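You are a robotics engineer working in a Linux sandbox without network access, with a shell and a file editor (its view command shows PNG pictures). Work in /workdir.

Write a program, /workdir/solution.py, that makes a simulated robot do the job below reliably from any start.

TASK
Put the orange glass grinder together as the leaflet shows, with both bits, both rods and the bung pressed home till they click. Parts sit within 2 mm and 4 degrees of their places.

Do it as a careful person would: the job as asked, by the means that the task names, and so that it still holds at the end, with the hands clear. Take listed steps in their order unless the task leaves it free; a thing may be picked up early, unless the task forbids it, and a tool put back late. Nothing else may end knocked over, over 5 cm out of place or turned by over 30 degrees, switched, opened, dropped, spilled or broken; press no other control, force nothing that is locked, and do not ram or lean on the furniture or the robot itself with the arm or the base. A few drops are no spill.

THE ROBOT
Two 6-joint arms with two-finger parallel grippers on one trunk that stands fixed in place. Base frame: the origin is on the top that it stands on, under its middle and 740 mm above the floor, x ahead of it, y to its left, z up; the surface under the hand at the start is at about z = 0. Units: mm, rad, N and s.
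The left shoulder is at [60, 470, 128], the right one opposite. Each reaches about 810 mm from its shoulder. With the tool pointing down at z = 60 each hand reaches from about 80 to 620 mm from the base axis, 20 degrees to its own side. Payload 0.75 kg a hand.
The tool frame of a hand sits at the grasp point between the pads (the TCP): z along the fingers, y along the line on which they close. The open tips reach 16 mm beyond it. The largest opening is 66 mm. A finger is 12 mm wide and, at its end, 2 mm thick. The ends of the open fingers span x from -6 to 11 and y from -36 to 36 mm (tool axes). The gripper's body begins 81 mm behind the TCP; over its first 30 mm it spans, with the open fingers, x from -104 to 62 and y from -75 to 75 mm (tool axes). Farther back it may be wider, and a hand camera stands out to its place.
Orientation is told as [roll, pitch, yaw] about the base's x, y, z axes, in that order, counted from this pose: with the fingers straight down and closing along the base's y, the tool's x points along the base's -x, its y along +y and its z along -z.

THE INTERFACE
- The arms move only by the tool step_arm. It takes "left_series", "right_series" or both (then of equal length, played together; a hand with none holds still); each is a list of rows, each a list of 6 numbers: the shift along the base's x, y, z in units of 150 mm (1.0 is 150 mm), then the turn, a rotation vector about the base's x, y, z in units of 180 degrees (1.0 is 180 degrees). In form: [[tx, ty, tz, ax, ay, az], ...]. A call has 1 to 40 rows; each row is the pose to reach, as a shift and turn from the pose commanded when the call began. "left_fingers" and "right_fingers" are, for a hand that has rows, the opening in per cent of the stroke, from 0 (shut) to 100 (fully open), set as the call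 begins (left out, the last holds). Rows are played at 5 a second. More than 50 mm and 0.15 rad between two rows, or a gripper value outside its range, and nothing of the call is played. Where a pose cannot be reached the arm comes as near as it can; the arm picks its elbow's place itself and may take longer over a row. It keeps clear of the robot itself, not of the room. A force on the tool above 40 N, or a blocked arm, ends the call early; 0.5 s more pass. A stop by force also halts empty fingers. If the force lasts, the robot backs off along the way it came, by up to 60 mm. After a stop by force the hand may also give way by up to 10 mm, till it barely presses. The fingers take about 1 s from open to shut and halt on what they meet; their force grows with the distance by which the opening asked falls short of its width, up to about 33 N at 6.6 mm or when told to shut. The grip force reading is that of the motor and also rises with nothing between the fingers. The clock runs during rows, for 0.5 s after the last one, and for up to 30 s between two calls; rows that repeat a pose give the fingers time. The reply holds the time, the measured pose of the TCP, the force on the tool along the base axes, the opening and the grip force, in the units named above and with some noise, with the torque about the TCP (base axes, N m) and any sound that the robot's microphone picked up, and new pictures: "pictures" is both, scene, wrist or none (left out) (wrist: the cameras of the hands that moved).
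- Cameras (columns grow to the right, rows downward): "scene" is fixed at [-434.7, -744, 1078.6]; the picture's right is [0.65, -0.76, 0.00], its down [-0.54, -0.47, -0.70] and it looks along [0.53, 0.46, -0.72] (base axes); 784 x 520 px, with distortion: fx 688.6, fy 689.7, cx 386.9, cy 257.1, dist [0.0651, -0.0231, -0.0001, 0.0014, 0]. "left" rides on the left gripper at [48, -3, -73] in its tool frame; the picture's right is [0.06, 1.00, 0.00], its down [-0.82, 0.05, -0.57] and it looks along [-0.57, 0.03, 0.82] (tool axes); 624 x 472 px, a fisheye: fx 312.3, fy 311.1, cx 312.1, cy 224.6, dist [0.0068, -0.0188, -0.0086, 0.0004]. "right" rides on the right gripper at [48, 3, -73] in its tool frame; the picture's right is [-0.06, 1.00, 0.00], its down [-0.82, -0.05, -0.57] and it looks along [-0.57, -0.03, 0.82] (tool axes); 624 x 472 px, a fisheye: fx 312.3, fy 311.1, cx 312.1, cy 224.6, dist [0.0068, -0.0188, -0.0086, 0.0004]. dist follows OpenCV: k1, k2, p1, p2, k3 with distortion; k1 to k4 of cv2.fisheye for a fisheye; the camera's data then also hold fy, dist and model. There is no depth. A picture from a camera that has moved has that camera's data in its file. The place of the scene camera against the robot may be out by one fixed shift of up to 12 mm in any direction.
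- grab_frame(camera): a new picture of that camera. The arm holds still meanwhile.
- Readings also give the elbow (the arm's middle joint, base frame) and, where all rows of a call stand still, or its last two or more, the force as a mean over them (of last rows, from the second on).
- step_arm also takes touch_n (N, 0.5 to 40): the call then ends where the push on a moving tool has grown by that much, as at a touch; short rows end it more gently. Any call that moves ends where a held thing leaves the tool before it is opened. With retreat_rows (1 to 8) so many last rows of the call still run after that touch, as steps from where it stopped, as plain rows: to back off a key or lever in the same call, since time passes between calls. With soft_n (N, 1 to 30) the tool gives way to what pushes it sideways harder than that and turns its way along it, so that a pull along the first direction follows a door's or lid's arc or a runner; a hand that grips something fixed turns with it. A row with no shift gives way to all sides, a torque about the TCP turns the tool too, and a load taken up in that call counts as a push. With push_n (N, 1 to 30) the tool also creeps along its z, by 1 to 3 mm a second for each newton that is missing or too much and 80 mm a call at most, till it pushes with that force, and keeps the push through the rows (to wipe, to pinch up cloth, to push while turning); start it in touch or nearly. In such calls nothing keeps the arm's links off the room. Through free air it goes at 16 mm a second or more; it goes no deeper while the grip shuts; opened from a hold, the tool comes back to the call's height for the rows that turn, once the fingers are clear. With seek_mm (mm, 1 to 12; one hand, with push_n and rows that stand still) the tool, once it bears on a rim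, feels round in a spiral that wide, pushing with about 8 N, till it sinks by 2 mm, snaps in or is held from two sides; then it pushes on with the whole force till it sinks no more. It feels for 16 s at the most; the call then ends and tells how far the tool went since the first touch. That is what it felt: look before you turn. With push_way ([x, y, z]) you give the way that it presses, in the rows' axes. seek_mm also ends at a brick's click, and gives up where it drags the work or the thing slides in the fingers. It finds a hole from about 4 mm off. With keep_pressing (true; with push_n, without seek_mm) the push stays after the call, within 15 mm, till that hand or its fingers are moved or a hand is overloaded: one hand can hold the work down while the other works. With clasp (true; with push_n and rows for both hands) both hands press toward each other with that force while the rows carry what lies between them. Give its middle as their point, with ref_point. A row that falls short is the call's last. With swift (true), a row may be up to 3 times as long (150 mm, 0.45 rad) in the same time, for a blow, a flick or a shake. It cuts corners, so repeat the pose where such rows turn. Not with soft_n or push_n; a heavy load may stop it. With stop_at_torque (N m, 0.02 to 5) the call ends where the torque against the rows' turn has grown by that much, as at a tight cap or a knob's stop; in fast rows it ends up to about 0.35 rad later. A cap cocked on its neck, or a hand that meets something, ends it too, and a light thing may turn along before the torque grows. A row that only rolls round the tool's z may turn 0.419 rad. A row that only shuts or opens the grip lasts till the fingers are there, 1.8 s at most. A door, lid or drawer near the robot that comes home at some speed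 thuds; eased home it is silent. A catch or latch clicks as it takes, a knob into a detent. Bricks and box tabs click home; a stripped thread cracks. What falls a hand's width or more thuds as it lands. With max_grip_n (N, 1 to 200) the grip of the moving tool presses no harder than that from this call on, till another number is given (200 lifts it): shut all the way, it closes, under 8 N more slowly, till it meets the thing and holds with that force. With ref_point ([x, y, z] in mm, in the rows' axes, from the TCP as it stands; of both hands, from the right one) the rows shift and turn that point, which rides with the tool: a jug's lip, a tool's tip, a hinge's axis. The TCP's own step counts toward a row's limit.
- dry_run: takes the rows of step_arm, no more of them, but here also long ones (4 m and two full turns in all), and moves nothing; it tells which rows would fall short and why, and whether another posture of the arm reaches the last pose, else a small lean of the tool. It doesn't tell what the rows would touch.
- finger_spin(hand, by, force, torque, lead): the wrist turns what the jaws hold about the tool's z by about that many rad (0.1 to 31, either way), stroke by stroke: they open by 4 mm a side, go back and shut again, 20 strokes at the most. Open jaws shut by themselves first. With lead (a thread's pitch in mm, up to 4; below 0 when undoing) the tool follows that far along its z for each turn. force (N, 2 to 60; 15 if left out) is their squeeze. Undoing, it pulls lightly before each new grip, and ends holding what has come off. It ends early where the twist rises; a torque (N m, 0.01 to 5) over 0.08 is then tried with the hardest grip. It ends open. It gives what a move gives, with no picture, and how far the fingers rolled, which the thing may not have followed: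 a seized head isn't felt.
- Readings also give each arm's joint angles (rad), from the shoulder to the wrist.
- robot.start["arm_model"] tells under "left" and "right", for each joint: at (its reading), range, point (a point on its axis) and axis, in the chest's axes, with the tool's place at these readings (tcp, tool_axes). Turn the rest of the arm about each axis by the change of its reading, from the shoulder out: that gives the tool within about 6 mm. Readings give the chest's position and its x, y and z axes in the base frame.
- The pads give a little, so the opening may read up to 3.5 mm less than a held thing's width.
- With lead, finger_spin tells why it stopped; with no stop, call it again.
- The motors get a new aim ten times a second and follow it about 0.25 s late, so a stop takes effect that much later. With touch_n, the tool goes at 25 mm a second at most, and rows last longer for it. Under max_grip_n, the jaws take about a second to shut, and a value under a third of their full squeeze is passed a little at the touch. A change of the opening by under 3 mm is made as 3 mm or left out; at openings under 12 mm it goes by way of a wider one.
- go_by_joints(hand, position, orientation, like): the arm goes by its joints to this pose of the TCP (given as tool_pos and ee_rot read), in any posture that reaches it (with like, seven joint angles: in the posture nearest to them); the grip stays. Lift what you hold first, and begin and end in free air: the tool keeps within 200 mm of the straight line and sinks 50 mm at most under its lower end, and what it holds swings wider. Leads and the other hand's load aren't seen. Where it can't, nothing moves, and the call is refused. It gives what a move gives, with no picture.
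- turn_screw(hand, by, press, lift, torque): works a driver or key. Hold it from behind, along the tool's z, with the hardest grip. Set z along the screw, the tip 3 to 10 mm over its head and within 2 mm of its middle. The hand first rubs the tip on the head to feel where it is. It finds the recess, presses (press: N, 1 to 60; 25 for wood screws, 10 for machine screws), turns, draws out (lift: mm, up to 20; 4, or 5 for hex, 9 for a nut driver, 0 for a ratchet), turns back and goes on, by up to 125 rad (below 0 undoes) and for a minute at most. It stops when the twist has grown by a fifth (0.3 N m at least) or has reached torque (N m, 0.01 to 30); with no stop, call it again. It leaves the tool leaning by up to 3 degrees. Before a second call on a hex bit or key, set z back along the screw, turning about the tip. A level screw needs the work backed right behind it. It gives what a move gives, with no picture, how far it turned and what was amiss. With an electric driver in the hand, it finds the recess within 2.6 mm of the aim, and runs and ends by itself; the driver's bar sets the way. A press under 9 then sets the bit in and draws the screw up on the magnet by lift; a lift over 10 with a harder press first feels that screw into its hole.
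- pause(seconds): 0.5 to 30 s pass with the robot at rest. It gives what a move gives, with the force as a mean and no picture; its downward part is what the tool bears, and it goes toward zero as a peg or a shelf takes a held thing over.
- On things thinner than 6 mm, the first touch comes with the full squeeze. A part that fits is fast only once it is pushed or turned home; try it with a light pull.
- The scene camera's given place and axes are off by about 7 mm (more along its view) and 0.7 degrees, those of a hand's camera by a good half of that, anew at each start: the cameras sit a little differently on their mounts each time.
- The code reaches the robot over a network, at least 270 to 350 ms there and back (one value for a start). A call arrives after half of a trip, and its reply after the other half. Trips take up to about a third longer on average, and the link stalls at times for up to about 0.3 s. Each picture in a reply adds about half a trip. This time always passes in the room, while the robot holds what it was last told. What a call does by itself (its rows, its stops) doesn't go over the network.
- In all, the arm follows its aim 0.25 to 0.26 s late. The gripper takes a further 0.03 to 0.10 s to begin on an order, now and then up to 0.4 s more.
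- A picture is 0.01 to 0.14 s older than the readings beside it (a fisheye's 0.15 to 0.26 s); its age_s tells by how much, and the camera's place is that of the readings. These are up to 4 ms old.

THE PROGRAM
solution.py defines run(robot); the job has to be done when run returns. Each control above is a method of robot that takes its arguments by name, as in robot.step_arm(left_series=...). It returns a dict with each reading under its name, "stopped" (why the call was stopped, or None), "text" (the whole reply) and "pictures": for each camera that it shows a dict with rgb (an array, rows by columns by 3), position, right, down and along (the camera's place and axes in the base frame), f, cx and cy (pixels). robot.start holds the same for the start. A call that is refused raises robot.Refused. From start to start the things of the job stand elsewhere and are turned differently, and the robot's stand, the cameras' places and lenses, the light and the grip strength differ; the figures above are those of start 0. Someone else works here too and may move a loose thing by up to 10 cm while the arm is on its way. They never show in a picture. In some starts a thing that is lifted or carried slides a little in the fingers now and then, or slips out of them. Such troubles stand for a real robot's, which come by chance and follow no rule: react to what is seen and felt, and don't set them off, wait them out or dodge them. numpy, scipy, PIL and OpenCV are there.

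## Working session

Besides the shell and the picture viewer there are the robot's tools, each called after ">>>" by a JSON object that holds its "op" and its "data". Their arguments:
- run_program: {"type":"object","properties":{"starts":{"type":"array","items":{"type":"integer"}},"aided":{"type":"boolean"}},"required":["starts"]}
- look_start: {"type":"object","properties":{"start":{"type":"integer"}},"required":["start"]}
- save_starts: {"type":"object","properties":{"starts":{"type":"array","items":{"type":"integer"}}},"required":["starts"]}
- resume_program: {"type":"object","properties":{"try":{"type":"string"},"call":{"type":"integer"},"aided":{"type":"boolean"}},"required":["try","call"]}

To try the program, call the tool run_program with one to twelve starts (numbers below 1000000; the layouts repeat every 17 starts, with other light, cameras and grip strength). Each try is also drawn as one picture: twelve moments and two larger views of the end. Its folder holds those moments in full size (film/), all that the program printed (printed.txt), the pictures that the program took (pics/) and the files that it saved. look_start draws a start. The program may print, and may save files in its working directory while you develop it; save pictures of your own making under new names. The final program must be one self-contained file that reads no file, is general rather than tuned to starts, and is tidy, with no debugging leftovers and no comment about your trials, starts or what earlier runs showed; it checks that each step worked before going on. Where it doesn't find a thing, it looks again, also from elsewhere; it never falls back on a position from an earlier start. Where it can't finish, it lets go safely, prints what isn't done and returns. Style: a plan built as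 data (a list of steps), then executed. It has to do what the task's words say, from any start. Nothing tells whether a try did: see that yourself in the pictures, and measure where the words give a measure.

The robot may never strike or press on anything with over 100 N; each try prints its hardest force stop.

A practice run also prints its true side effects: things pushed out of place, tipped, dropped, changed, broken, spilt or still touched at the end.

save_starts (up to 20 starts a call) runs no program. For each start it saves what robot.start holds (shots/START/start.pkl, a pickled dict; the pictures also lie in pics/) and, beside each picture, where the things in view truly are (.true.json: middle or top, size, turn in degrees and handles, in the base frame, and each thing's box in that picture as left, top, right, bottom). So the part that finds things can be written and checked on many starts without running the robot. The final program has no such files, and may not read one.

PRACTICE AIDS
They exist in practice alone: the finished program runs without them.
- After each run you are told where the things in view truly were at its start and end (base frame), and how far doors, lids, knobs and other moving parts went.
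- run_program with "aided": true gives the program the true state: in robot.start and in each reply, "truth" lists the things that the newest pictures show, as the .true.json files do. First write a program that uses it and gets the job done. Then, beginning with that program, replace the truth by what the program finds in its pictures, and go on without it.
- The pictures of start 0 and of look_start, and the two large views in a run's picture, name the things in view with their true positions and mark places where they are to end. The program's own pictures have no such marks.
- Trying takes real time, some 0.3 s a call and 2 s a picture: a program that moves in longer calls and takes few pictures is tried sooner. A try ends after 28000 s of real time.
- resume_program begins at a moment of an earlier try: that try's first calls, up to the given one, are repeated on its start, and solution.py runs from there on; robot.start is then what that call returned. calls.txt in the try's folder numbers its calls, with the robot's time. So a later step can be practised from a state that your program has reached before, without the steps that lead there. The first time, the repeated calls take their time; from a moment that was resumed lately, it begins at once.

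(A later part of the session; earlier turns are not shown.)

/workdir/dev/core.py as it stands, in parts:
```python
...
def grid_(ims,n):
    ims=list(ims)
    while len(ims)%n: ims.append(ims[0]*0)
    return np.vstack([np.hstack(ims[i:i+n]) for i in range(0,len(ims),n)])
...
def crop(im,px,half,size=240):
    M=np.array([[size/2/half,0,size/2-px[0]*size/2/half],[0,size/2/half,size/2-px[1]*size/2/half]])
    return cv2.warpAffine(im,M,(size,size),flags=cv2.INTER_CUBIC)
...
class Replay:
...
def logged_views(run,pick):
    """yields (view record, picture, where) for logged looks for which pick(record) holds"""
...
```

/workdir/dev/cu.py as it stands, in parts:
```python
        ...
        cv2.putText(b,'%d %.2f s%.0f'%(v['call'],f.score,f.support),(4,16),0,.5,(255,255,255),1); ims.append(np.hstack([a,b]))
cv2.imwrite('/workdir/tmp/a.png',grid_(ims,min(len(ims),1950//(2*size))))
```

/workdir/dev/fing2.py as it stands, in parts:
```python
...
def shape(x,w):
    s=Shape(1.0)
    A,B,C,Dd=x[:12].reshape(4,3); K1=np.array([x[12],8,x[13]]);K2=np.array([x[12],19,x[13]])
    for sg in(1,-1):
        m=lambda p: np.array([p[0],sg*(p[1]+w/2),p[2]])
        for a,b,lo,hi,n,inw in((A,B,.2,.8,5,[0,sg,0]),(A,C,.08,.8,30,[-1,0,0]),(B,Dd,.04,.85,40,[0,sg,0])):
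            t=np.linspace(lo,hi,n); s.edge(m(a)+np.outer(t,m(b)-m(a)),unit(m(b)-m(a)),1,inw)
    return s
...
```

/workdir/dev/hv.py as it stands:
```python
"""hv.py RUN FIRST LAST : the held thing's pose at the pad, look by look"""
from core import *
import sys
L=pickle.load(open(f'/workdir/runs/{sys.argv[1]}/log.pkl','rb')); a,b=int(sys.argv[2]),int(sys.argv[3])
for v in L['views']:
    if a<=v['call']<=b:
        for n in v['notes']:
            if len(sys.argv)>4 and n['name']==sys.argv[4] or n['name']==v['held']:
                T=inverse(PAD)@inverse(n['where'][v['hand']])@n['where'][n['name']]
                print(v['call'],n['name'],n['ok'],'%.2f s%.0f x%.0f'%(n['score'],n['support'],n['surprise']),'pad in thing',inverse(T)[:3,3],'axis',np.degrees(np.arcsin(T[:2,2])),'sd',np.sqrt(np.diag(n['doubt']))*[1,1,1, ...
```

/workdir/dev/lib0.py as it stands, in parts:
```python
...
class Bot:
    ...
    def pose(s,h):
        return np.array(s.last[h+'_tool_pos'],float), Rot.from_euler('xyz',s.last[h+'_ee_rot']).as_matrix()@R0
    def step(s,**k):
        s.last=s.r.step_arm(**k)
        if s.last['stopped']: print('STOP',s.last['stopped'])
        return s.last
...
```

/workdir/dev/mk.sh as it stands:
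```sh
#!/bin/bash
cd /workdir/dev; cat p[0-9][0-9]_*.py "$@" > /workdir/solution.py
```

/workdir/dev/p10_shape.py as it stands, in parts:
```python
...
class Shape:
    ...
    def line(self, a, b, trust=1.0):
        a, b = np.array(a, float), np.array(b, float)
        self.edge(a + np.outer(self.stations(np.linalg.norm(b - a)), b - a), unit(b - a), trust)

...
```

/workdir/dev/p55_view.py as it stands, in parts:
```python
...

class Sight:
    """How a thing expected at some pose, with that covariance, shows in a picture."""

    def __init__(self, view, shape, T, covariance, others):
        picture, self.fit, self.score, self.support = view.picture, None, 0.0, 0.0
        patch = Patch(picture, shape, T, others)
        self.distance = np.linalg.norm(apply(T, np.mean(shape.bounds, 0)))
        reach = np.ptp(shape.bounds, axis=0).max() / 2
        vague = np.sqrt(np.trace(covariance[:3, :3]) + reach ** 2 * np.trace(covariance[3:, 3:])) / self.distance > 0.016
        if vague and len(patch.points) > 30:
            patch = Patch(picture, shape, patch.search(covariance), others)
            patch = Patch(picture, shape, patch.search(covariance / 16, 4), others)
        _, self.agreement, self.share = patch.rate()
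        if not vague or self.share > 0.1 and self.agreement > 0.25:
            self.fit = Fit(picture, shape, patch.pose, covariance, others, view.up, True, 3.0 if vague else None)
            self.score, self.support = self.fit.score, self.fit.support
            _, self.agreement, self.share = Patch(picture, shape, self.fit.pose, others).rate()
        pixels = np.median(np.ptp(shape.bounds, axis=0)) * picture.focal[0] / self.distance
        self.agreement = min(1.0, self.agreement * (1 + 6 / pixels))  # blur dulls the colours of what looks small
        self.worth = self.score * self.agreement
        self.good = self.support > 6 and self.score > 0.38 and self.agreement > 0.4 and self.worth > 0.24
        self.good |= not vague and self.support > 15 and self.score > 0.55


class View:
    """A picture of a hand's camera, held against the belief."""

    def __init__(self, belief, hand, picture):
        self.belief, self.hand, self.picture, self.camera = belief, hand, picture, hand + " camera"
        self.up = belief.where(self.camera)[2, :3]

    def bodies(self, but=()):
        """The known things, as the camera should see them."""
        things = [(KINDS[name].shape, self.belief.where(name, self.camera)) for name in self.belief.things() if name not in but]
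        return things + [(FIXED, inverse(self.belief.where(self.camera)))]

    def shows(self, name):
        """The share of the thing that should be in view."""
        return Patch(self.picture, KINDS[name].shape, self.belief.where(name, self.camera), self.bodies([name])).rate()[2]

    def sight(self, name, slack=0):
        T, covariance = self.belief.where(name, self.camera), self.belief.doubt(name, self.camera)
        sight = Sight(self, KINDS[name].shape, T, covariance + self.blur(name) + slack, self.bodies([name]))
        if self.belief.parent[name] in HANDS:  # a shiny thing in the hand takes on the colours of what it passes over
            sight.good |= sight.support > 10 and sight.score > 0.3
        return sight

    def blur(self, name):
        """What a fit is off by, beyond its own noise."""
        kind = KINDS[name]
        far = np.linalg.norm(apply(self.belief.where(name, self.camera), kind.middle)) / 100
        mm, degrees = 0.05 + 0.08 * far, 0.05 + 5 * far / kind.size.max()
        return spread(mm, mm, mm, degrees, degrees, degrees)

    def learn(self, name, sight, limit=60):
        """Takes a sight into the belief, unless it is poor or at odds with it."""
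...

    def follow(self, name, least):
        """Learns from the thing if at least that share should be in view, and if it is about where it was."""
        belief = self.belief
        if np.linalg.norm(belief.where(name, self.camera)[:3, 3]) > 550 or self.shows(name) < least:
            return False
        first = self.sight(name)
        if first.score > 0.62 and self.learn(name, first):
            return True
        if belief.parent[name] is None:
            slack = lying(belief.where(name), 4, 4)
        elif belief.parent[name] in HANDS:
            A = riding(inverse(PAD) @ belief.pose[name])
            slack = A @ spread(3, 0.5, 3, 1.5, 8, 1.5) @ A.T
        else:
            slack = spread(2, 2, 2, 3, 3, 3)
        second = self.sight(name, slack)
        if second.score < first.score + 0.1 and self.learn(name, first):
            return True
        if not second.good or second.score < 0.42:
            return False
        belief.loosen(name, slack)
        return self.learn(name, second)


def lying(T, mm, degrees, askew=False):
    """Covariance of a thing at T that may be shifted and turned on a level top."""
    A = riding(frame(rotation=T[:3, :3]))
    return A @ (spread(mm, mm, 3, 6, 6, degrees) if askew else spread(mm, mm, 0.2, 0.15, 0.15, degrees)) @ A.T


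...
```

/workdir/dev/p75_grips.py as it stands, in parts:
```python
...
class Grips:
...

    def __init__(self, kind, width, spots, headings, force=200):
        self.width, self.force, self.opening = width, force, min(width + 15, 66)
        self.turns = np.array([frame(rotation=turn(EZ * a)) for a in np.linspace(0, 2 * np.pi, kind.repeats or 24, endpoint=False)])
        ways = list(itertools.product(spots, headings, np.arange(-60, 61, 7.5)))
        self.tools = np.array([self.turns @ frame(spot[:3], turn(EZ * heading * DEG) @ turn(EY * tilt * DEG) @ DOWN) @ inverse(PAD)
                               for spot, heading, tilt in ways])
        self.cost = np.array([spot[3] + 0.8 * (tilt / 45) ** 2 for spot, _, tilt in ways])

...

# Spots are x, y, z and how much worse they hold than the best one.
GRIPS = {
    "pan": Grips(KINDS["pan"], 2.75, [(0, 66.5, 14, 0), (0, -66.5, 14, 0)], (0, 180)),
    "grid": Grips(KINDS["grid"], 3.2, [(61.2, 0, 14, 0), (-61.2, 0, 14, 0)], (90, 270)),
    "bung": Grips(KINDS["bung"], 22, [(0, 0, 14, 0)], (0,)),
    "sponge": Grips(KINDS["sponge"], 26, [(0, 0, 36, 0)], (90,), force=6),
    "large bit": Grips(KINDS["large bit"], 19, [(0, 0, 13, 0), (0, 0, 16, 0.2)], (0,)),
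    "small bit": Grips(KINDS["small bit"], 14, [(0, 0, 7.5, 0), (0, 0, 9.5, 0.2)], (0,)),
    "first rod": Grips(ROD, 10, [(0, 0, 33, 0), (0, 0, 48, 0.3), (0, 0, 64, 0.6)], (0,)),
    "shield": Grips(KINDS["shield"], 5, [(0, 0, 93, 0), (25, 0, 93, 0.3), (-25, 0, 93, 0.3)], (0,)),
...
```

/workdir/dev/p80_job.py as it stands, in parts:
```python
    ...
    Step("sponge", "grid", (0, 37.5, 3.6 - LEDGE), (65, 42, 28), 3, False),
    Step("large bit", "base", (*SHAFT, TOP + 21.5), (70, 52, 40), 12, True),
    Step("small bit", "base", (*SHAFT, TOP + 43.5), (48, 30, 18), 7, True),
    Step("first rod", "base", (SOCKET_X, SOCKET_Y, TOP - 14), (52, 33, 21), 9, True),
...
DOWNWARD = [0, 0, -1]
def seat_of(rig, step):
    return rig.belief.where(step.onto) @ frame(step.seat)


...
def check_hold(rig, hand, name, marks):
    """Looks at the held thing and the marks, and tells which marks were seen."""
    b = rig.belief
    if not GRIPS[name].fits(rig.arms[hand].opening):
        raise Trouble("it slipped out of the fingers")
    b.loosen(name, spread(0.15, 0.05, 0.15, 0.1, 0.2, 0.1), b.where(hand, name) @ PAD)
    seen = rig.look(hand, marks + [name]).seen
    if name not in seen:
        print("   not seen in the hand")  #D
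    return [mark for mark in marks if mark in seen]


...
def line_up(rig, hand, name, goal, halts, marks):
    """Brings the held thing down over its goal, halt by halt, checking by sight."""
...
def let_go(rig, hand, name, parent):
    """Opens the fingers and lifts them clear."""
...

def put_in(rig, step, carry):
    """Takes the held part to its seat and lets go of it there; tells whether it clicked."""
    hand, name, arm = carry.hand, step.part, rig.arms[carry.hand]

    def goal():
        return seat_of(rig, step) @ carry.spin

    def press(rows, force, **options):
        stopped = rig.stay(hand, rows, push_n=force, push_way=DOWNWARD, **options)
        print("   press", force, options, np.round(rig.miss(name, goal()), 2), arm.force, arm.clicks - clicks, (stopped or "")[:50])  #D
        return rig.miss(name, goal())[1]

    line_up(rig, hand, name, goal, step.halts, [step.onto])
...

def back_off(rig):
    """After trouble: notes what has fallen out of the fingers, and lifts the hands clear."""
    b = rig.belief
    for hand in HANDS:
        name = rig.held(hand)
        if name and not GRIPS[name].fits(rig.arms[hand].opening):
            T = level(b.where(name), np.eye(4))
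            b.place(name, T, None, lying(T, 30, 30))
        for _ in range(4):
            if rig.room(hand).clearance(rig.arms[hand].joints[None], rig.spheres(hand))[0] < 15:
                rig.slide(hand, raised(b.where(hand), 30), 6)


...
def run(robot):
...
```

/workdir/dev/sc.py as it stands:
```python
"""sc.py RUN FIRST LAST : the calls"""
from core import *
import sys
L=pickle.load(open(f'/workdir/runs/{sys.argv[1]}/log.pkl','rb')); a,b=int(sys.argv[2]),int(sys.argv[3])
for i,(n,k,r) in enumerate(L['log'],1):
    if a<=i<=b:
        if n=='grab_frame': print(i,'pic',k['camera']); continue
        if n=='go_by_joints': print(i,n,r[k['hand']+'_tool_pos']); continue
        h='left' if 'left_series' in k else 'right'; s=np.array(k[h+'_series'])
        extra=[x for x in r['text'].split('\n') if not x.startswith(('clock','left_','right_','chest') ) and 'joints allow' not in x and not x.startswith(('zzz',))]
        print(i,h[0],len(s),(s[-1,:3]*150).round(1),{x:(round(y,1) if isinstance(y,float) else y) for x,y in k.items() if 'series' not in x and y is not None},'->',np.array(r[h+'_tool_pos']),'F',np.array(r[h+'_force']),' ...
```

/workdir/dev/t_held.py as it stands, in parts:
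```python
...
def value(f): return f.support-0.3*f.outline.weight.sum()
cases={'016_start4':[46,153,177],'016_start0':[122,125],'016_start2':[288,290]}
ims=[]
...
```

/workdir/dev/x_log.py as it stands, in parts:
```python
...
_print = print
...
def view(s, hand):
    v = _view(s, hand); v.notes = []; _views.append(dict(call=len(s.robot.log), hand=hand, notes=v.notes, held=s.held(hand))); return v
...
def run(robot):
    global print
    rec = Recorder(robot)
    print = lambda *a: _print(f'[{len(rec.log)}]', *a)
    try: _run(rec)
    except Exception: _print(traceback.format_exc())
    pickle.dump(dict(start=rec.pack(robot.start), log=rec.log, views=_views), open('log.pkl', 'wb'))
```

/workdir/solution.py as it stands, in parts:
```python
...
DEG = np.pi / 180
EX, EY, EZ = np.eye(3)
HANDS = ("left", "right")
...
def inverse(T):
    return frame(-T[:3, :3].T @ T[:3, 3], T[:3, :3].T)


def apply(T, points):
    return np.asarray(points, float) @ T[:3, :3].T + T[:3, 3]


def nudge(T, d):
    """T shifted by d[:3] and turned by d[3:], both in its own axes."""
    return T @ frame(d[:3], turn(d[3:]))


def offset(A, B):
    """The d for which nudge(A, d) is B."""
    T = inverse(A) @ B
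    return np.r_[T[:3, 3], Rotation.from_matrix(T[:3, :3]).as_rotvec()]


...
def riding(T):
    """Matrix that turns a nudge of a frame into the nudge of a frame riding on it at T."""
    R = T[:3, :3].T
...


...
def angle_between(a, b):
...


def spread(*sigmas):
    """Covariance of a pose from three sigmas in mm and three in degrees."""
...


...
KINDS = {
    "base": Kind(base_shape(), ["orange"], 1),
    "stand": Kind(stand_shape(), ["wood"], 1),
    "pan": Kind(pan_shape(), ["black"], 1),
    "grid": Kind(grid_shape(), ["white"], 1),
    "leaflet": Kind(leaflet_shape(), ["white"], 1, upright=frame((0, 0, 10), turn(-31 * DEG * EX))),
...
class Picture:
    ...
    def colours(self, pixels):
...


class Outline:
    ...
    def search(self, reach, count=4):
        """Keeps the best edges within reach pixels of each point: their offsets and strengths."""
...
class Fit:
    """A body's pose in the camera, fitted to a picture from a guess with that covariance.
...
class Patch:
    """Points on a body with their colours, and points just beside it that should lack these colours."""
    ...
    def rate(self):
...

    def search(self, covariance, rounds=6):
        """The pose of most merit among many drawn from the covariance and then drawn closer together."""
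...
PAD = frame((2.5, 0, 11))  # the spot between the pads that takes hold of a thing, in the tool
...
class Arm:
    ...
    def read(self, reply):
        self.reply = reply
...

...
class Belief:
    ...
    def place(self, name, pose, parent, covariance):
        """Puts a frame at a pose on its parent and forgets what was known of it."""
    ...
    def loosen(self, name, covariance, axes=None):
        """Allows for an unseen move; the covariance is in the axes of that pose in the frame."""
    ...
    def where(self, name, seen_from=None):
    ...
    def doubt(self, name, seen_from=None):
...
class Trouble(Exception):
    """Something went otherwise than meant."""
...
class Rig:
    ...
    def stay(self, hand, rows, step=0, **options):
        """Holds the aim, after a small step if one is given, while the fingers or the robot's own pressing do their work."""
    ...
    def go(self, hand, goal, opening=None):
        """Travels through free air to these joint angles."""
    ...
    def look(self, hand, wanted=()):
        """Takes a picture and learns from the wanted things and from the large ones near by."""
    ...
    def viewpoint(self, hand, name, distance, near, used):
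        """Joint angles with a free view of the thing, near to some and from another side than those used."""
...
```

```bash
cd /workdir/dev && export OMP_NUM_THREADS=1 && python3 - <<'E'
from core import *
ims=[]
for v,p,W in logged_views('016_start0',lambda v:v['held']=='bung'):
    im=np.clip(255*(p.rgb[:,:,::-1]/200)**.7,0,255).astype(np.uint8)
    a=crop(im,(305,190),75,450)
    for y in range(0,450,30): cv2.line(a,(215,y),(235,y),(255,255,0),1)
    cv2.putText(a,str(v['call']),(4,20),0,.7,(255,255,255),2); ims.append(a)
cv2.imwrite('/workdir/tmp/a.png',grid_(ims,4))
E
python3 hv.py 016_start0 100 126 bung; python3 sc.py 016_start0 108 125
```

```text
103 bung True 0.78 s66 x1 pad in thing [-0.7  -0.15 12.93] axis [-0.03 -0.16] sd [ 0.33  0.22  0.36  0.24  0.24 32.15]
109 bung True 0.51 s29 x2 pad in thing [-0.44 -0.01 12.61] axis [0.02 0.02] sd [0.35 0.18 0.39 0.38 0.44 0.41]
111 bung True 0.43 s24 x3 pad in thing [-0.55  0.02 12.79] axis [-0.16  0.11] sd [0.33 0.17 0.37 0.37 0.4  0.42]
112 bung True 0.45 s26 x1 pad in thing [-0.61  0.04 12.9 ] axis [-0.13  0.12] sd [0.33 0.17 0.36 0.36 0.38 0.43]
115 bung True 0.51 s25 x2 pad in thing [ 1.15  0.14 13.72] axis [ 7.22 -0.47] sd [0.38 0.24 0.44 0.74 0.84 1.56]
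117 bung True 0.56 s27 x1 pad in thing [ 1.27  0.17 13.51] axis [ 6.98 -0.77] sd [0.34 0.21 0.38 0.58 0.63 1.56]
122 bung True 0.66 s38 x2 pad in thing [ 3.3   0.78 12.38] axis [-0.78 -1.49] sd [0.35 0.23 0.39 0.72 0.6  2.16]
125 bung True 0.63 s36 x0 pad in thing [ 3.31  0.79 12.44] axis [-0.73 -1.4 ] sd [0.33 0.2  0.35 0.55 0.47 2.16]
108 r 10 [-0.1  1.2 58.2] {} -> [ 366.9 -237.3   70.5] F [ 0.3 -0.1 -5.7] w 18.5 32.4 
109 pic right
110 r 19 [-169.5  109.    76.9] {} -> [ 199.7 -130.1  160.3] F [-2.4 -7.3 -0.2] w 18.5 33.3 
111 pic right
112 pic right
113 r 5 [ -0.5  -1.2 -18.5] {} -> [ 198.2 -128.4  145. ] F [-0.5  0.6  4. ] w 18.5 33.4 
114 r 2 [ 1.  -1.1  0. ] {} -> [ 199.6 -129.   144.5] F [-1.1 -1.   2.4] w 18.5 33.5 
115 pic right
116 r 5 [-0.2  3.8  2. ] {} -> [ 200.8 -126.9  144.5] F [-2.5 -9.9 -3.9] w 18.5 32.8 
117 pic right
118 r 4 [ -0.    0.5 -12.6] {} -> [ 201.5 -124.9  134.6] F [0.1 1.9 4.1] w 19.9 33.0 
119 r 2 [-0.8 -1.1  0.2] {} -> [ 200.6 -124.9  134. ] F [ 1.4 -0.1  2.7] w 20.3 32.6 
120 r 2 [-0.1 -1.2  0.2] {} -> [ 200.4 -125.3  133.5] F [1.6 1.1 2.9] w 20.3 33.0 
121 r 2 [ 0.1 -0.8  0.1] {} -> [ 200.1 -126.6  133.2] F [-0.7 -1.9  0.6] w 20.3 32.1 
122 pic right
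123 r 5 [ 0.7  1.9 11.1] {} -> [ 201.5 -125.2  134.1] F [ 5.  10.   1.2] w 20.3 32.8 
124 r 2 [-0.2 -0.8 -0. ] {} -> [ 200.9 -126.1  134. ] F [4.8 8.4 1. ] w 20.3 32.8 
125 pic right
```

View /workdir/tmp/a.png

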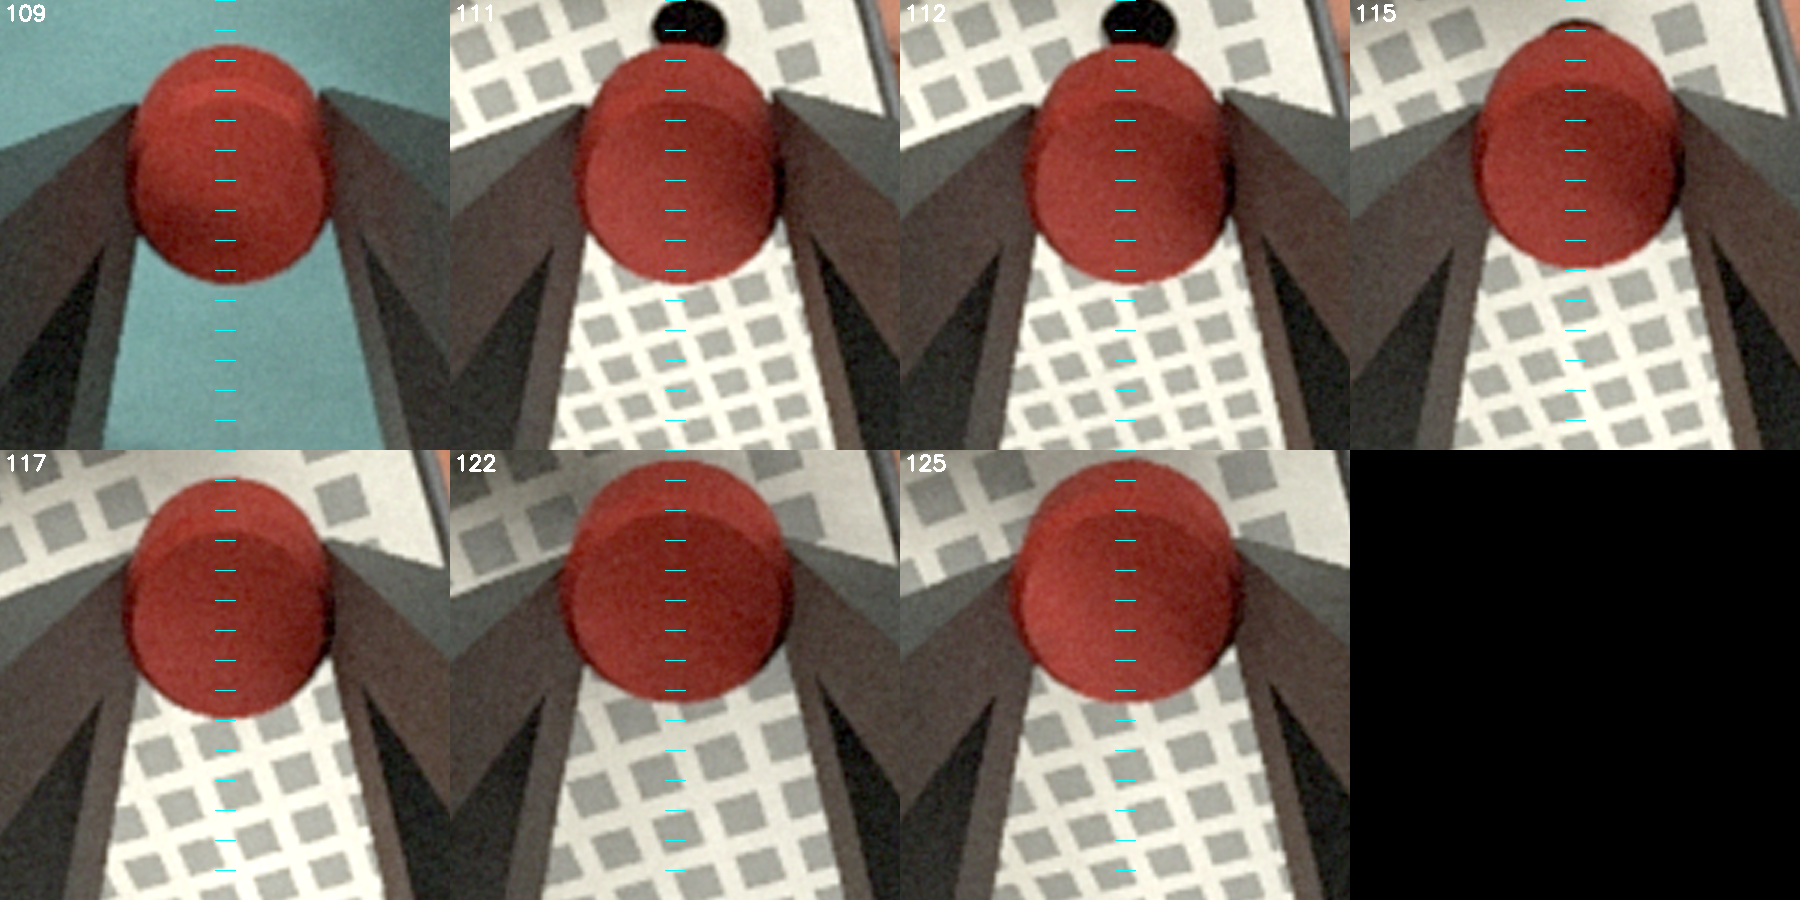

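```bash
cd /workdir/dev && export OMP_NUM_THREADS=1 && python3 - <<'E'
def sub(f,a,b):
    s=open(f).read(); assert s.count(a)==1,(f,a,s.count(a)); open(f,'w').write(s.replace(a,b))
s=open('p55_view.py').read()
a=s.index('class Sight:'); b=s.index('class View:')
s=s[:a]+'''class Sight:
    """How a thing expected at some pose, with that covariance, shows in a picture.

    Colours narrow down a vague pose before the edges are fitted. A thing that rides on another,
    or in a hand, mirrors what is near it; so its edges count for more than its colours.
    """

    def __init__(self, view, shape, T, covariance, others, parent=None):
        picture, self.fit, self.score, self.support, self.merit = view.picture, None, 0.0, 0.0, 0.0
        patch = Patch(picture, shape, T, others)
        self.distance = np.linalg.norm(apply(T, np.mean(shape.bounds, 0)))
        reach = np.ptp(shape.bounds, axis=0).max() / 2
        vague = np.sqrt(np.trace(covariance[:3, :3]) + reach ** 2 * np.trace(covariance[3:, 3:])) / self.distance > 0.016
        vague &= parent is None
        if vague and len(patch.points) > 30:
            patch = Patch(picture, shape, patch.search(covariance), others)
            patch = Patch(picture, shape, patch.search(covariance / 16, 4), others)
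        _, self.agreement, self.share = patch.rate()
        if not vague or self.share > 0.1 and self.agreement > 0.25:
            self.fit = Fit(picture, shape, patch.pose, covariance, others, view.up, parent is None, 3.0 if vague else None)
            self.score, self.support = self.fit.score, self.fit.support
            self.merit = self.support - 0.3 * self.fit.outline.weight.sum()
            _, self.agreement, self.share = Patch(picture, shape, self.fit.pose, others).rate()
        pixels = np.median(np.ptp(shape.bounds, axis=0)) * picture.focal[0] / self.distance
        self.agreement = min(1.0, self.agreement * (1 + 6 / pixels))  # blur dulls the colours of what looks small
        self.worth = self.score * self.agreement
        self.good = self.support > 6 and self.score > 0.38 and self.agreement > 0.4 and self.worth > 0.24
        self.good |= not vague and self.support > 10 and self.score > (0.34 if parent in HANDS else 0.52)


'''+s[b:]
a=s.index('    def sight(self'); b=s.index('    def blur(')
s=s[:a]+'''    def sight(self, name, slack=0, start=np.zeros(6)):
        T, covariance = nudge(self.belief.where(name, self.camera), start), self.belief.doubt(name, self.camera)
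        return Sight(self, KINDS[name].shape, T, covariance + self.blur(name) + slack, self.bodies([name]), self.belief.parent[name])

'''+s[b:]
a=s.index('    def follow(self'); b=s.index('def lying(')
s=s[:a]+'''    def slacks(self, name):
        """Covariances of how the thing may have moved unseen, a little and a lot; in the fingers it mostly slides down."""
        belief, parent = self.belief, self.belief.parent[name]
        if parent is None:
            return [lying(belief.where(name), 4, 4)]
        if parent not in HANDS:
            return [spread(1.5, 1.5, 1.5, 2, 2, 2), spread(4, 4, 4, 5, 5, 5)]
        A, down = riding(inverse(PAD) @ belief.pose[name]), np.r_[belief.where(parent)[2, :3] * (1, 0, 1), 0, 0, 0]
        return [A @ (spread(mm, 0.3, mm, 0.7, degrees, 0.7) + 16 * np.outer(down, down)) @ A.T for mm, degrees in ((1, 2), (3, 7))]

    def follow(self, name, least):
        """Learns from the thing if at least that share should be in view, and if it is about where it was."""
        belief = self.belief
        T = belief.where(name, self.camera)
        if np.linalg.norm(T[:3, 3]) > 550 or self.shows(name) < least:
            return False
        first = self.sight(name)
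        if first.score > 0.62 and belief.parent[name] not in HANDS and self.learn(name, first):
            return True
        for slack in self.slacks(name):
            rated = []
            for start in np.zeros((1, 6)) if first.good else np.vstack([np.zeros(6), *[sign * main_ways(slack) for sign in (1, -1)]]):
                sight = self.sight(name, slack, start)
                moved = offset(T, sight.fit.pose) if sight.fit else start
                rated.append((sight.merit - 0.4 * moved @ np.linalg.solve(slack + self.blur(name), moved), sight))
            merit, second = max(rated, key=lambda pair: pair[0])
            if merit < first.merit + 1.5 + 0.03 * first.support and self.learn(name, first, 30):
                return True
            if second.good and second.score > 0.45:
                belief.loosen(name, slack)
                return self.learn(name, second)
        return False


def main_ways(covariance):
    """The three largest moves that the covariance makes likely."""
    scale = np.array([1, 1, 1, 30, 30, 30])
    sizes, ways = np.linalg.eigh(covariance * np.outer(scale, scale))
    return (1.5 * ways * np.sqrt(np.abs(sizes))).T[3:] / scale


'''+s[b:]
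open('p55_view.py','w').write(s)

sub('p75_grips.py','def __init__(self, kind, width, spots, headings, force=200):','def __init__(self, kind, width, spots, headings, best_tilt=0, force=200):')
sub('p75_grips.py','0.8 * (tilt / 45) ** 2 for','0.8 * ((tilt - best_tilt) / 45) ** 2 + 0.02 * bool(best_tilt) * max(0, tilt + 8) for')
sub('p75_grips.py','# Spots are x, y, z and how much worse they hold than the best one.','# Spots are x, y, z and how much worse they hold than the best one. A tilt below zero shows the camera a thing\'s side.')
sub('p75_grips.py','22, [(0, 0, 14, 0)], (0,))','22, [(0, 0, 14, 0)], (0,), -10, force=18)')
sub('p75_grips.py','(0, 0, 16, 0.2)], (0,))','(0, 0, 16, 0.2)], (0,), -10)')
sub('p75_grips.py','(0, 0, 9.5, 0.2)], (0,))','(0, 0, 9.5, 0.2)], (0,), -10)')
sub('p75_grips.py','(0, 0, 64, 0.6)], (0,))','(0, 0, 64, 0.6)], (0,), -20)')

s=open('p80_job.py').read()
s=s.replace('TOP + 21.5), (70, 52, 40), 12','TOP + 22), (70, 52, 40), 13').replace('TOP + 43.5), (48, 30, 18), 7','TOP + 44.3), (48, 30, 18), 5')
a=s.index('def put_in'); b=s.index('def back_off')
s=s[:a]+'''def off_seat(rig, step):
    """How far the part is from its seat, in whichever of its like turns is nearest: sideways, upward, turned."""
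    T, repeats = inverse(seat_of(rig, step)) @ rig.belief.where(step.part), KINDS[step.part].repeats
    turned = min(np.linalg.norm(offset(T, spin)[3:]) for spin in GRIPS[step.part].turns) if repeats else angle_between(T[:3, 2], EZ)
    return np.hypot(*T[:2, 3]), T[2, 3], turned / DEG


def put_in(rig, step, carry):
    """Takes the held part to its seat, feels for the way in, presses it home if it clicks, and lets go."""
    b, hand, name, arm = rig.belief, carry.hand, step.part, rig.arms[carry.hand]

    def press(rows, force, **options):
        stopped = rig.stay(hand, rows, push_n=force, push_way=DOWNWARD, **options)
        felt = np.round(off_seat(rig, step), 1)  #D
        if arm.clicks == clicks:
            b.loosen(hand, b.BEND)
            check_hold(rig, hand, name, [step.onto])
        sideways, height, turned = off_seat(rig, step)
        print("   press", force, *options, felt, np.round(off_seat(rig, step), 1), arm.force, arm.clicks - clicks, (stopped or "")[30:70])  #D
        if arm.clicks == clicks and (sideways > 5 or turned > 8 or height < -5):
            raise Trouble("it went askew")
        return height

    line_up(rig, hand, name, lambda: seat_of(rig, step) @ carry.spin, step.halts, [step.onto])
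    clicks = arm.clicks
    height = press(12 + step.halts[-1] // 4, 5, soft_n=2)
    for _ in range(2):
        if height > step.short and arm.clicks == clicks:
            height = press(3, 10, seek_mm=3)
    for force in (14, 21, 29) if step.clicks and height <= step.short + 3 else ():
        if arm.clicks == clicks:
            press(12, force, soft_n=3)
    rig.stay(hand, 8, push_n=1, push_way=DOWNWARD)
    if arm.clicks == clicks if step.clicks else height > step.short:
        raise Trouble("it didn't go in")
    let_go(rig, hand, name, step.onto)


def sits(rig, step, hand):
    """Whether the part is seen on its seat: from where the hand is, or else from a better place."""
    b, name = rig.belief, step.part
    for again in (False, True):
        if again:
            b.loosen(name, spread(1, 1, 1, 1.5, 1.5, 1.5))
            q = rig.viewpoint(hand, name, 130 + 0.7 * KINDS[name].size.max(), rig.arms[hand].joints, [rig.arms[hand].joints])
            rig.go(hand, rig.arms[hand].joints if q is None else q, 66)
        seen = name in rig.look(hand, [step.onto, name]).seen
        sideways, height, turned = off_seat(rig, step)
        print("   after", seen, np.round(off_seat(rig, step), 2))  #D
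        if seen and max(sideways, abs(height), turned / 2) < (3.5 if step.clicks else 2):
            return True
    return False


'''+s[b:]
s=s.replace('''                put_in(rig, step, carry)
                return True
''','''                put_in(rig, step, carry)
                if sits(rig, step, carry.hand):
                    return True
                raise Trouble("it doesn't sit right")
''')
s=s.replace('''    if name not in seen:
        print("   not seen in the hand")  #D
''','''    if name not in seen: print("   not seen in the hand")  #D
''')
open('p80_job.py','w').write(s)
E
cat >> x_log.py <<'E'
E
python3 - <<'E'
s=open('/workdir/dev/x_log.py').read()
s=s.replace("print = lambda *a: _print(f'[{len(rec.log)}]', *a)","""notes = open('notes.txt', 'w')
    def print(*a):
        _print(f'[{len(rec.log)}]', *a, file=notes, flush=True)
        if not str(a[0]).startswith(' ') and len(a) < 5: _print(f'[{len(rec.log)}]', *a)""")
open('/workdir/dev/x_log.py','w').write(s)
E
./mk.sh x_log.py; python3 -c "import ast;ast.parse(open('/workdir/solution.py').read())"
cat > rp.py <<'E'
"""rp.py RUN : replays the present code on a log till it diverges"""
from core import *
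import sys,time
R=Replay(sys.argv[1]); t=time.time()
try: run(R)
except Done: pass
print('replayed',len(R.log),'of',len(R.L['log']),'%.0fs'%(time.time()-t))
E
python3 rp.py 016_start2
```

```text
pan left 0.1 tilt 8 at [ 0. 66. 14.] False
   halt 28 ['base'] [ 0.03 -3.89  0.39]
diverged at 40 grab_frame step_arm
replayed 39 of 349 21s
```

>>> {"op": "run_program", "data": {"starts": [1,2,3,4,5,6], "aided": true}}

```text
start 1: the program ran to its end; ended at 1292 s after 600 calls; force stops 0; side effects: none; picture: runs/017_start1/film.png
truly, at the start (base frame, mm): grinder motor base middle [244.0, -48.0, 63.0], turned -155.0 degrees; grinder water pan middle [117.0, 228.0, 13.0], turned -27.0 degrees; grinder work grid middle [111.0, -276.0, 12.0], turned 76.0 degrees; wick sponge middle [277.0, -201.0, 23.0], turned 143.0 degrees; splash shield middle [352.0, 343.0, 69.0], turned -71.0 degrees; large grinding bit middle [274.0, -390.0, 11.0], turned -95.0 degrees; small grinding bit middle [387.0, -225.0, 15.0], turned -29.0 degrees; filler bung middle [397.0, -46.0, 10.0], turned 143.0 degrees; shield rod middle [391.0, 229.0, 42.0], turned -71.0 degrees; shield rod middle [407.0, 182.0, 42.0], turned -71.0 degrees; draining stand middle [378.0, 267.0, 16.0], turned -71.0 degrees; grinder leaflet middle [569.0, -228.0, 133.0], turned -78.0 degrees
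truly, at the end (base frame, mm): grinder motor base middle [243.0, -52.0, 63.0], turned -156.0 degrees; grinder water pan middle [236.0, -37.0, 85.0], turned -156.0 degrees; grinder work grid middle [235.0, -38.0, 103.0], turned -156.0 degrees; wick sponge middle [250.0, -72.0, 99.0], turned -156.0 degrees; splash shield middle [275.0, -123.0, 133.0], turned -156.0 degrees; large grinding bit middle [245.0, -56.0, 105.0], turned 5.0 degrees; small grinding bit middle [245.0, -55.0, 131.0], turned 52.0 degrees; filler bung middle [186.0, -17.0, 102.0], turned 123.0 degrees; shield rod middle [329.0, -98.0, 96.0], turned -172.0 degrees; shield rod middle [220.0, -147.0, 96.0], turned -127.0 degrees; draining stand middle [374.0, 271.0, 16.0], turned -71.0 degrees; grinder leaflet middle [569.0, -228.0, 133.0], turned -78.0 degrees
[223] large bit: it went askew
[245] large bit: it didn't go in
[300] large bit: it didn't go in
[331] large bit: it didn't go in
[524] shield: the arm fell short of its way

start 2: the program ran to its end; ended at 794 s after 346 calls; force stops 0; side effects: gr pin is still touched; picture: runs/017_start2/film.png
truly, at the start (base frame, mm): grinder motor base middle [194.0, -37.0, 63.0], turned -91.0 degrees; grinder water pan middle [144.0, 277.0, 13.0], turned -91.0 degrees; grinder work grid middle [139.0, -283.0, 12.0], turned -20.0 degrees; wick sponge middle [283.0, -161.0, 23.0], turned -172.0 degrees; splash shield middle [343.0, 319.0, 69.0], turned -84.0 degrees; large grinding bit middle [381.0, -130.0, 11.0], turned -25.0 degrees; small grinding bit middle [313.0, -421.0, 15.0], turned 36.0 degrees; filler bung middle [99.0, 83.0, 10.0], turned 7.0 degrees; shield rod middle [356.0, 200.0, 42.0], turned -84.0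 degrees; shield rod middle [361.0, 150.0, 42.0], turned -84.0 degrees; draining stand middle [352.0, 240.0, 16.0], turned -84.0 degrees; grinder leaflet middle [550.0, -119.0, 133.0], turned -93.0 degrees
truly, at the end (base frame, mm): grinder motor base middle [194.0, -37.0, 63.0], turned -91.0 degrees; grinder water pan middle [180.0, -38.0, 85.0], turned -92.0 degrees; grinder work grid middle [180.0, -38.0, 103.0], turned -92.0 degrees; wick sponge middle [217.0, -39.0, 99.0], turned 88.0 degrees; splash shield middle [343.0, 319.0, 69.0], turned -84.0 degrees; large grinding bit middle [199.0, -37.0, 105.0], turned 99.0 degrees; small grinding bit middle [195.0, -39.0, 181.0], turned -156.0 degrees; filler bung middle [139.0, -73.0, 101.0], turned 13.0 degrees; draining stand middle [352.0, 240.0, 16.0], turned -84.0 degrees; grinder leaflet middle [550.0, -119.0, 133.0], turned -93.0 degrees
[53] grid: lost sight of it on the way down
[317] small bit: it went askew
[344] small bit: it didn't go in
[346] small bit: no way to take hold of it
[346] small bit: no way to take hold of it
[346] small bit: no way to take hold of it
[346] small bit: no way to take hold of it
[346] small bit: no way to take hold of it
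[346] not done: small bit

start 3: the program ran to its end; ended at 1124 s after 411 calls; force stops 0; side effects: none; picture: runs/017_start3/film.png
truly, at the start (base frame, mm): grinder motor base middle [171.0, -6.0, 63.0], turned 173.0 degrees; grinder water pan middle [208.0, 193.0, 13.0], turned 90.0 degrees; grinder work grid middle [258.0, -251.0, 12.0], turned -114.0 degrees; wick sponge middle [63.0, -240.0, 23.0], turned -165.0 degrees; splash shield middle [390.0, 317.0, 69.0], turned -91.0 degrees; large grinding bit middle [206.0, -418.0, 11.0], turned 91.0 degrees; small grinding bit middle [135.0, -176.0, 15.0], turned 34.0 degrees; filler bung middle [436.0, 185.0, 11.0], turned 87.0 degrees; shield rod middle [389.0, 197.0, 42.0], turned -91.0 degrees; shield rod middle [389.0, 147.0, 42.0], turned -91.0 degrees; grinder leaflet middle [519.0, -232.0, 133.0], turned -91.0 degrees; draining stand middle [389.0, 237.0, 16.0], turned -91.0 degrees
truly, at the end (base frame, mm): grinder motor base middle [169.0, -13.0, 63.0], turned 173.0 degrees; grinder water pan middle [172.0, 1.0, 85.0], turned 173.0 degrees; grinder work grid middle [323.0, -122.0, 12.0], turned 151.0 degrees; wick sponge middle [167.0, -36.0, 99.0], turned 172.0 degrees; splash shield middle [390.0, 317.0, 69.0], turned -91.0 degrees; large grinding bit middle [316.0, -139.0, 11.0], turned -141.0 degrees; small grinding bit middle [135.0, -176.0, 15.0], turned 34.0 degrees; filler bung middle [311.0, -70.0, 11.0], turned -153.0 degrees; shield rod middle [389.0, 197.0, 42.0], turned -91.0 degrees; shield rod middle [389.0, 147.0, 42.0], turned -91.0 degrees; draining stand middle [389.0, 237.0, 16.0], turned -91.0 degrees; grinder leaflet middle [519.0, -232.0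, 133.0], turned -91.0 degrees
[130] grid: it doesn't sit right
[245] large bit: the arm fell short of its way
[260] large bit: the arm fell short of its way
[288] large bit: the arm fell short of its way
[313] large bit: it didn't go in
[368] large bit: can't find it
[411] large bit: can't find it
[411] not done: large bit

start 4: the program ran to its end; ended at 227 s after 102 calls; force stops 0; side effects: none; picture: runs/017_start4/film.png
truly, at the start (base frame, mm): grinder motor base middle [315.0, -50.0, 63.0], turned -90.0 degrees; grinder water pan middle [148.0, 245.0, 13.0], turned 124.0 degrees; grinder work grid middle [56.0, -153.0, 12.0], turned 39.0 degrees; wick sponge middle [305.0, -191.0, 23.0], turned -154.0 degrees; splash shield middle [499.0, 311.0, 69.0], turned -75.0 degrees; large grinding bit middle [437.0, -308.0, 11.0], turned 71.0 degrees; small grinding bit middle [234.0, -249.0, 15.0], turned -123.0 degrees; filler bung middle [229.0, 74.0, 10.0], turned -65.0 degrees; shield rod middle [529.0, 195.0, 42.0], turned -75.0 degrees; shield rod middle [541.0, 146.0, 42.0], turned -75.0 degrees; grinder leaflet middle [597.0, -214.0, 133.0], turned -93.0 degrees; draining stand middle [519.0, 233.0, 16.0], turned -75.0 degrees
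truly, at the end (base frame, mm): grinder motor base middle [315.0, -50.0, 63.0], turned -90.0 degrees; grinder water pan middle [301.0, -50.0, 85.0], turned -90.0 degrees; grinder work grid middle [301.0, -51.0, 103.0], turned -90.0 degrees; wick sponge middle [305.0, -191.0, 23.0], turned -154.0 degrees; splash shield middle [499.0, 311.0, 69.0], turned -75.0 degrees; large grinding bit middle [437.0, -308.0, 11.0], turned 71.0 degrees; small grinding bit middle [234.0, -249.0, 15.0], turned -123.0 degrees; filler bung middle [229.0, 74.0, 10.0], turned -65.0 degrees; shield rod middle [529.0, 195.0, 42.0], turned -75.0 degrees; shield rod middle [541.0, 146.0, 42.0], turned -75.0 degrees; grinder leaflet middle [597.0, -214.0, 133.0], turned -93.0 degrees; draining stand middle [519.0, 233.0, 16.0], turned -75.0 degrees
[102] bung: no way to take hold of it
[102] bung: no way to take hold of it
[102] bung: no way to take hold of it
[102] bung: no way to take hold of it
[102] bung: no way to take hold of it
[102] bung: no way to take hold of it
[102] bung: no way to take hold of it
[102] not done: bung

start 5: the program ran to its end; ended at 170 s after 62 calls; force stops 0; side effects: gr pan is still touched; picture: runs/017_start5/film.png
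truly, at the start (base frame, mm): grinder motor base middle [191.0, -59.0, 63.0], turned -79.0 degrees; grinder water pan middle [137.0, 271.0, 13.0], turned -174.0 degrees; grinder work grid middle [199.0, -271.0, 12.0], turned -76.0 degrees; wick sponge middle [350.0, -232.0, 23.0], turned 84.0 degrees; splash shield middle [381.0, 346.0, 69.0], turned -109.0 degrees; large grinding bit middle [174.0, -392.0, 11.0], turned -74.0 degrees; small grinding bit middle [321.0, -285.0, 15.0], turned 98.0 degrees; filler bung middle [123.0, 90.0, 10.0], turned -45.0 degrees; shield rod middle [341.0, 233.0, 42.0], turned -109.0 degrees; shield rod middle [324.0, 185.0, 42.0], turned -109.0 degrees; grinder leaflet middle [517.0, -269.0, 133.0], turned -97.0 degrees; draining stand middle [354.0, 270.0, 16.0], turned -109.0 degrees
truly, at the end (base frame, mm): grinder motor base middle [191.0, -59.0, 63.0], turned -79.0 degrees; grinder water pan middle [208.0, -53.0, 182.0], turned 101.0 degrees; grinder work grid middle [199.0, -271.0, 12.0], turned -76.0 degrees; wick sponge middle [350.0, -232.0, 23.0], turned 84.0 degrees; splash shield middle [381.0, 346.0, 69.0], turned -109.0 degrees; large grinding bit middle [174.0, -392.0, 11.0], turned -74.0 degrees; small grinding bit middle [321.0, -285.0, 15.0], turned 98.0 degrees; filler bung middle [123.0, 90.0, 10.0], turned -45.0 degrees; shield rod middle [341.0, 233.0, 42.0], turned -109.0 degrees; shield rod middle [324.0, 185.0, 42.0], turned -109.0 degrees; grinder leaflet middle [517.0, -269.0, 133.0], turned -97.0 degrees; draining stand middle [354.0, 270.0, 16.0], turned -109.0 degrees
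[59] pan: it slipped out of the fingers
[62] pan: no way to take hold of it
[62] pan: no way to take hold of it
[62] pan: no way to take hold of it
[62] pan: no way to take hold of it
[62] pan: no way to take hold of it
[62] pan: no way to take hold of it
[62] not done: pan

start 6: the program ran to its end; ended at 1280 s after 588 calls; force stops 0; side effects: none; picture: runs/017_start6/film.png
truly, at the start (base frame, mm): grinder motor base middle [252.0, -98.0, 63.0], turned -6.0 degrees; grinder water pan middle [157.0, 198.0, 13.0], turned -95.0 degrees; grinder work grid middle [323.0, -408.0, 12.0], turned -128.0 degrees; wick sponge middle [382.0, -87.0, 23.0], turned -9.0 degrees; splash shield middle [319.0, 344.0, 69.0], turned -88.0 degrees; large grinding bit middle [151.0, -267.0, 11.0], turned 116.0 degrees; small grinding bit middle [395.0, -205.0, 15.0], turned -44.0 degrees; filler bung middle [401.0, -34.0, 10.0], turned 37.0 degrees; shield rod middle [324.0, 224.0, 42.0], turned -88.0 degrees; shield rod middle [326.0, 174.0, 42.0], turned -88.0 degrees; grinder leaflet middle [565.0, -228.0, 133.0], turned -101.0 degrees; draining stand middle [322.0, 264.0, 16.0], turned -88.0 degrees
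truly, at the end (base frame, mm): grinder motor base middle [249.0, -85.0, 63.0], turned -5.0 degrees; grinder water pan middle [248.0, -100.0, 85.0], turned -7.0 degrees; grinder work grid middle [248.0, -100.0, 103.0], turned -7.0 degrees; wick sponge middle [252.0, -63.0, 99.0], turned -7.0 degrees; splash shield middle [256.0, -8.0, 133.0], turned -5.0 degrees; large grinding bit middle [249.0, -80.0, 105.0], turned 108.0 degrees; small grinding bit middle [249.0, -80.0, 131.0], turned 176.0 degrees; filler bung middle [279.0, -144.0, 101.0], turned -39.0 degrees; shield rod middle [196.0, -2.0, 96.0], turned -161.0 degrees; shield rod middle [316.0, -13.0, 96.0], turned -80.0 degrees; draining stand middle [318.0, 267.0, 16.0], turned -88.0 degrees; grinder leaflet middle [565.0, -228.0, 133.0], turned -101.0 degrees
[49] pan: it didn't go in
[73] pan: it didn't go in
[320] large bit: it didn't go in
```

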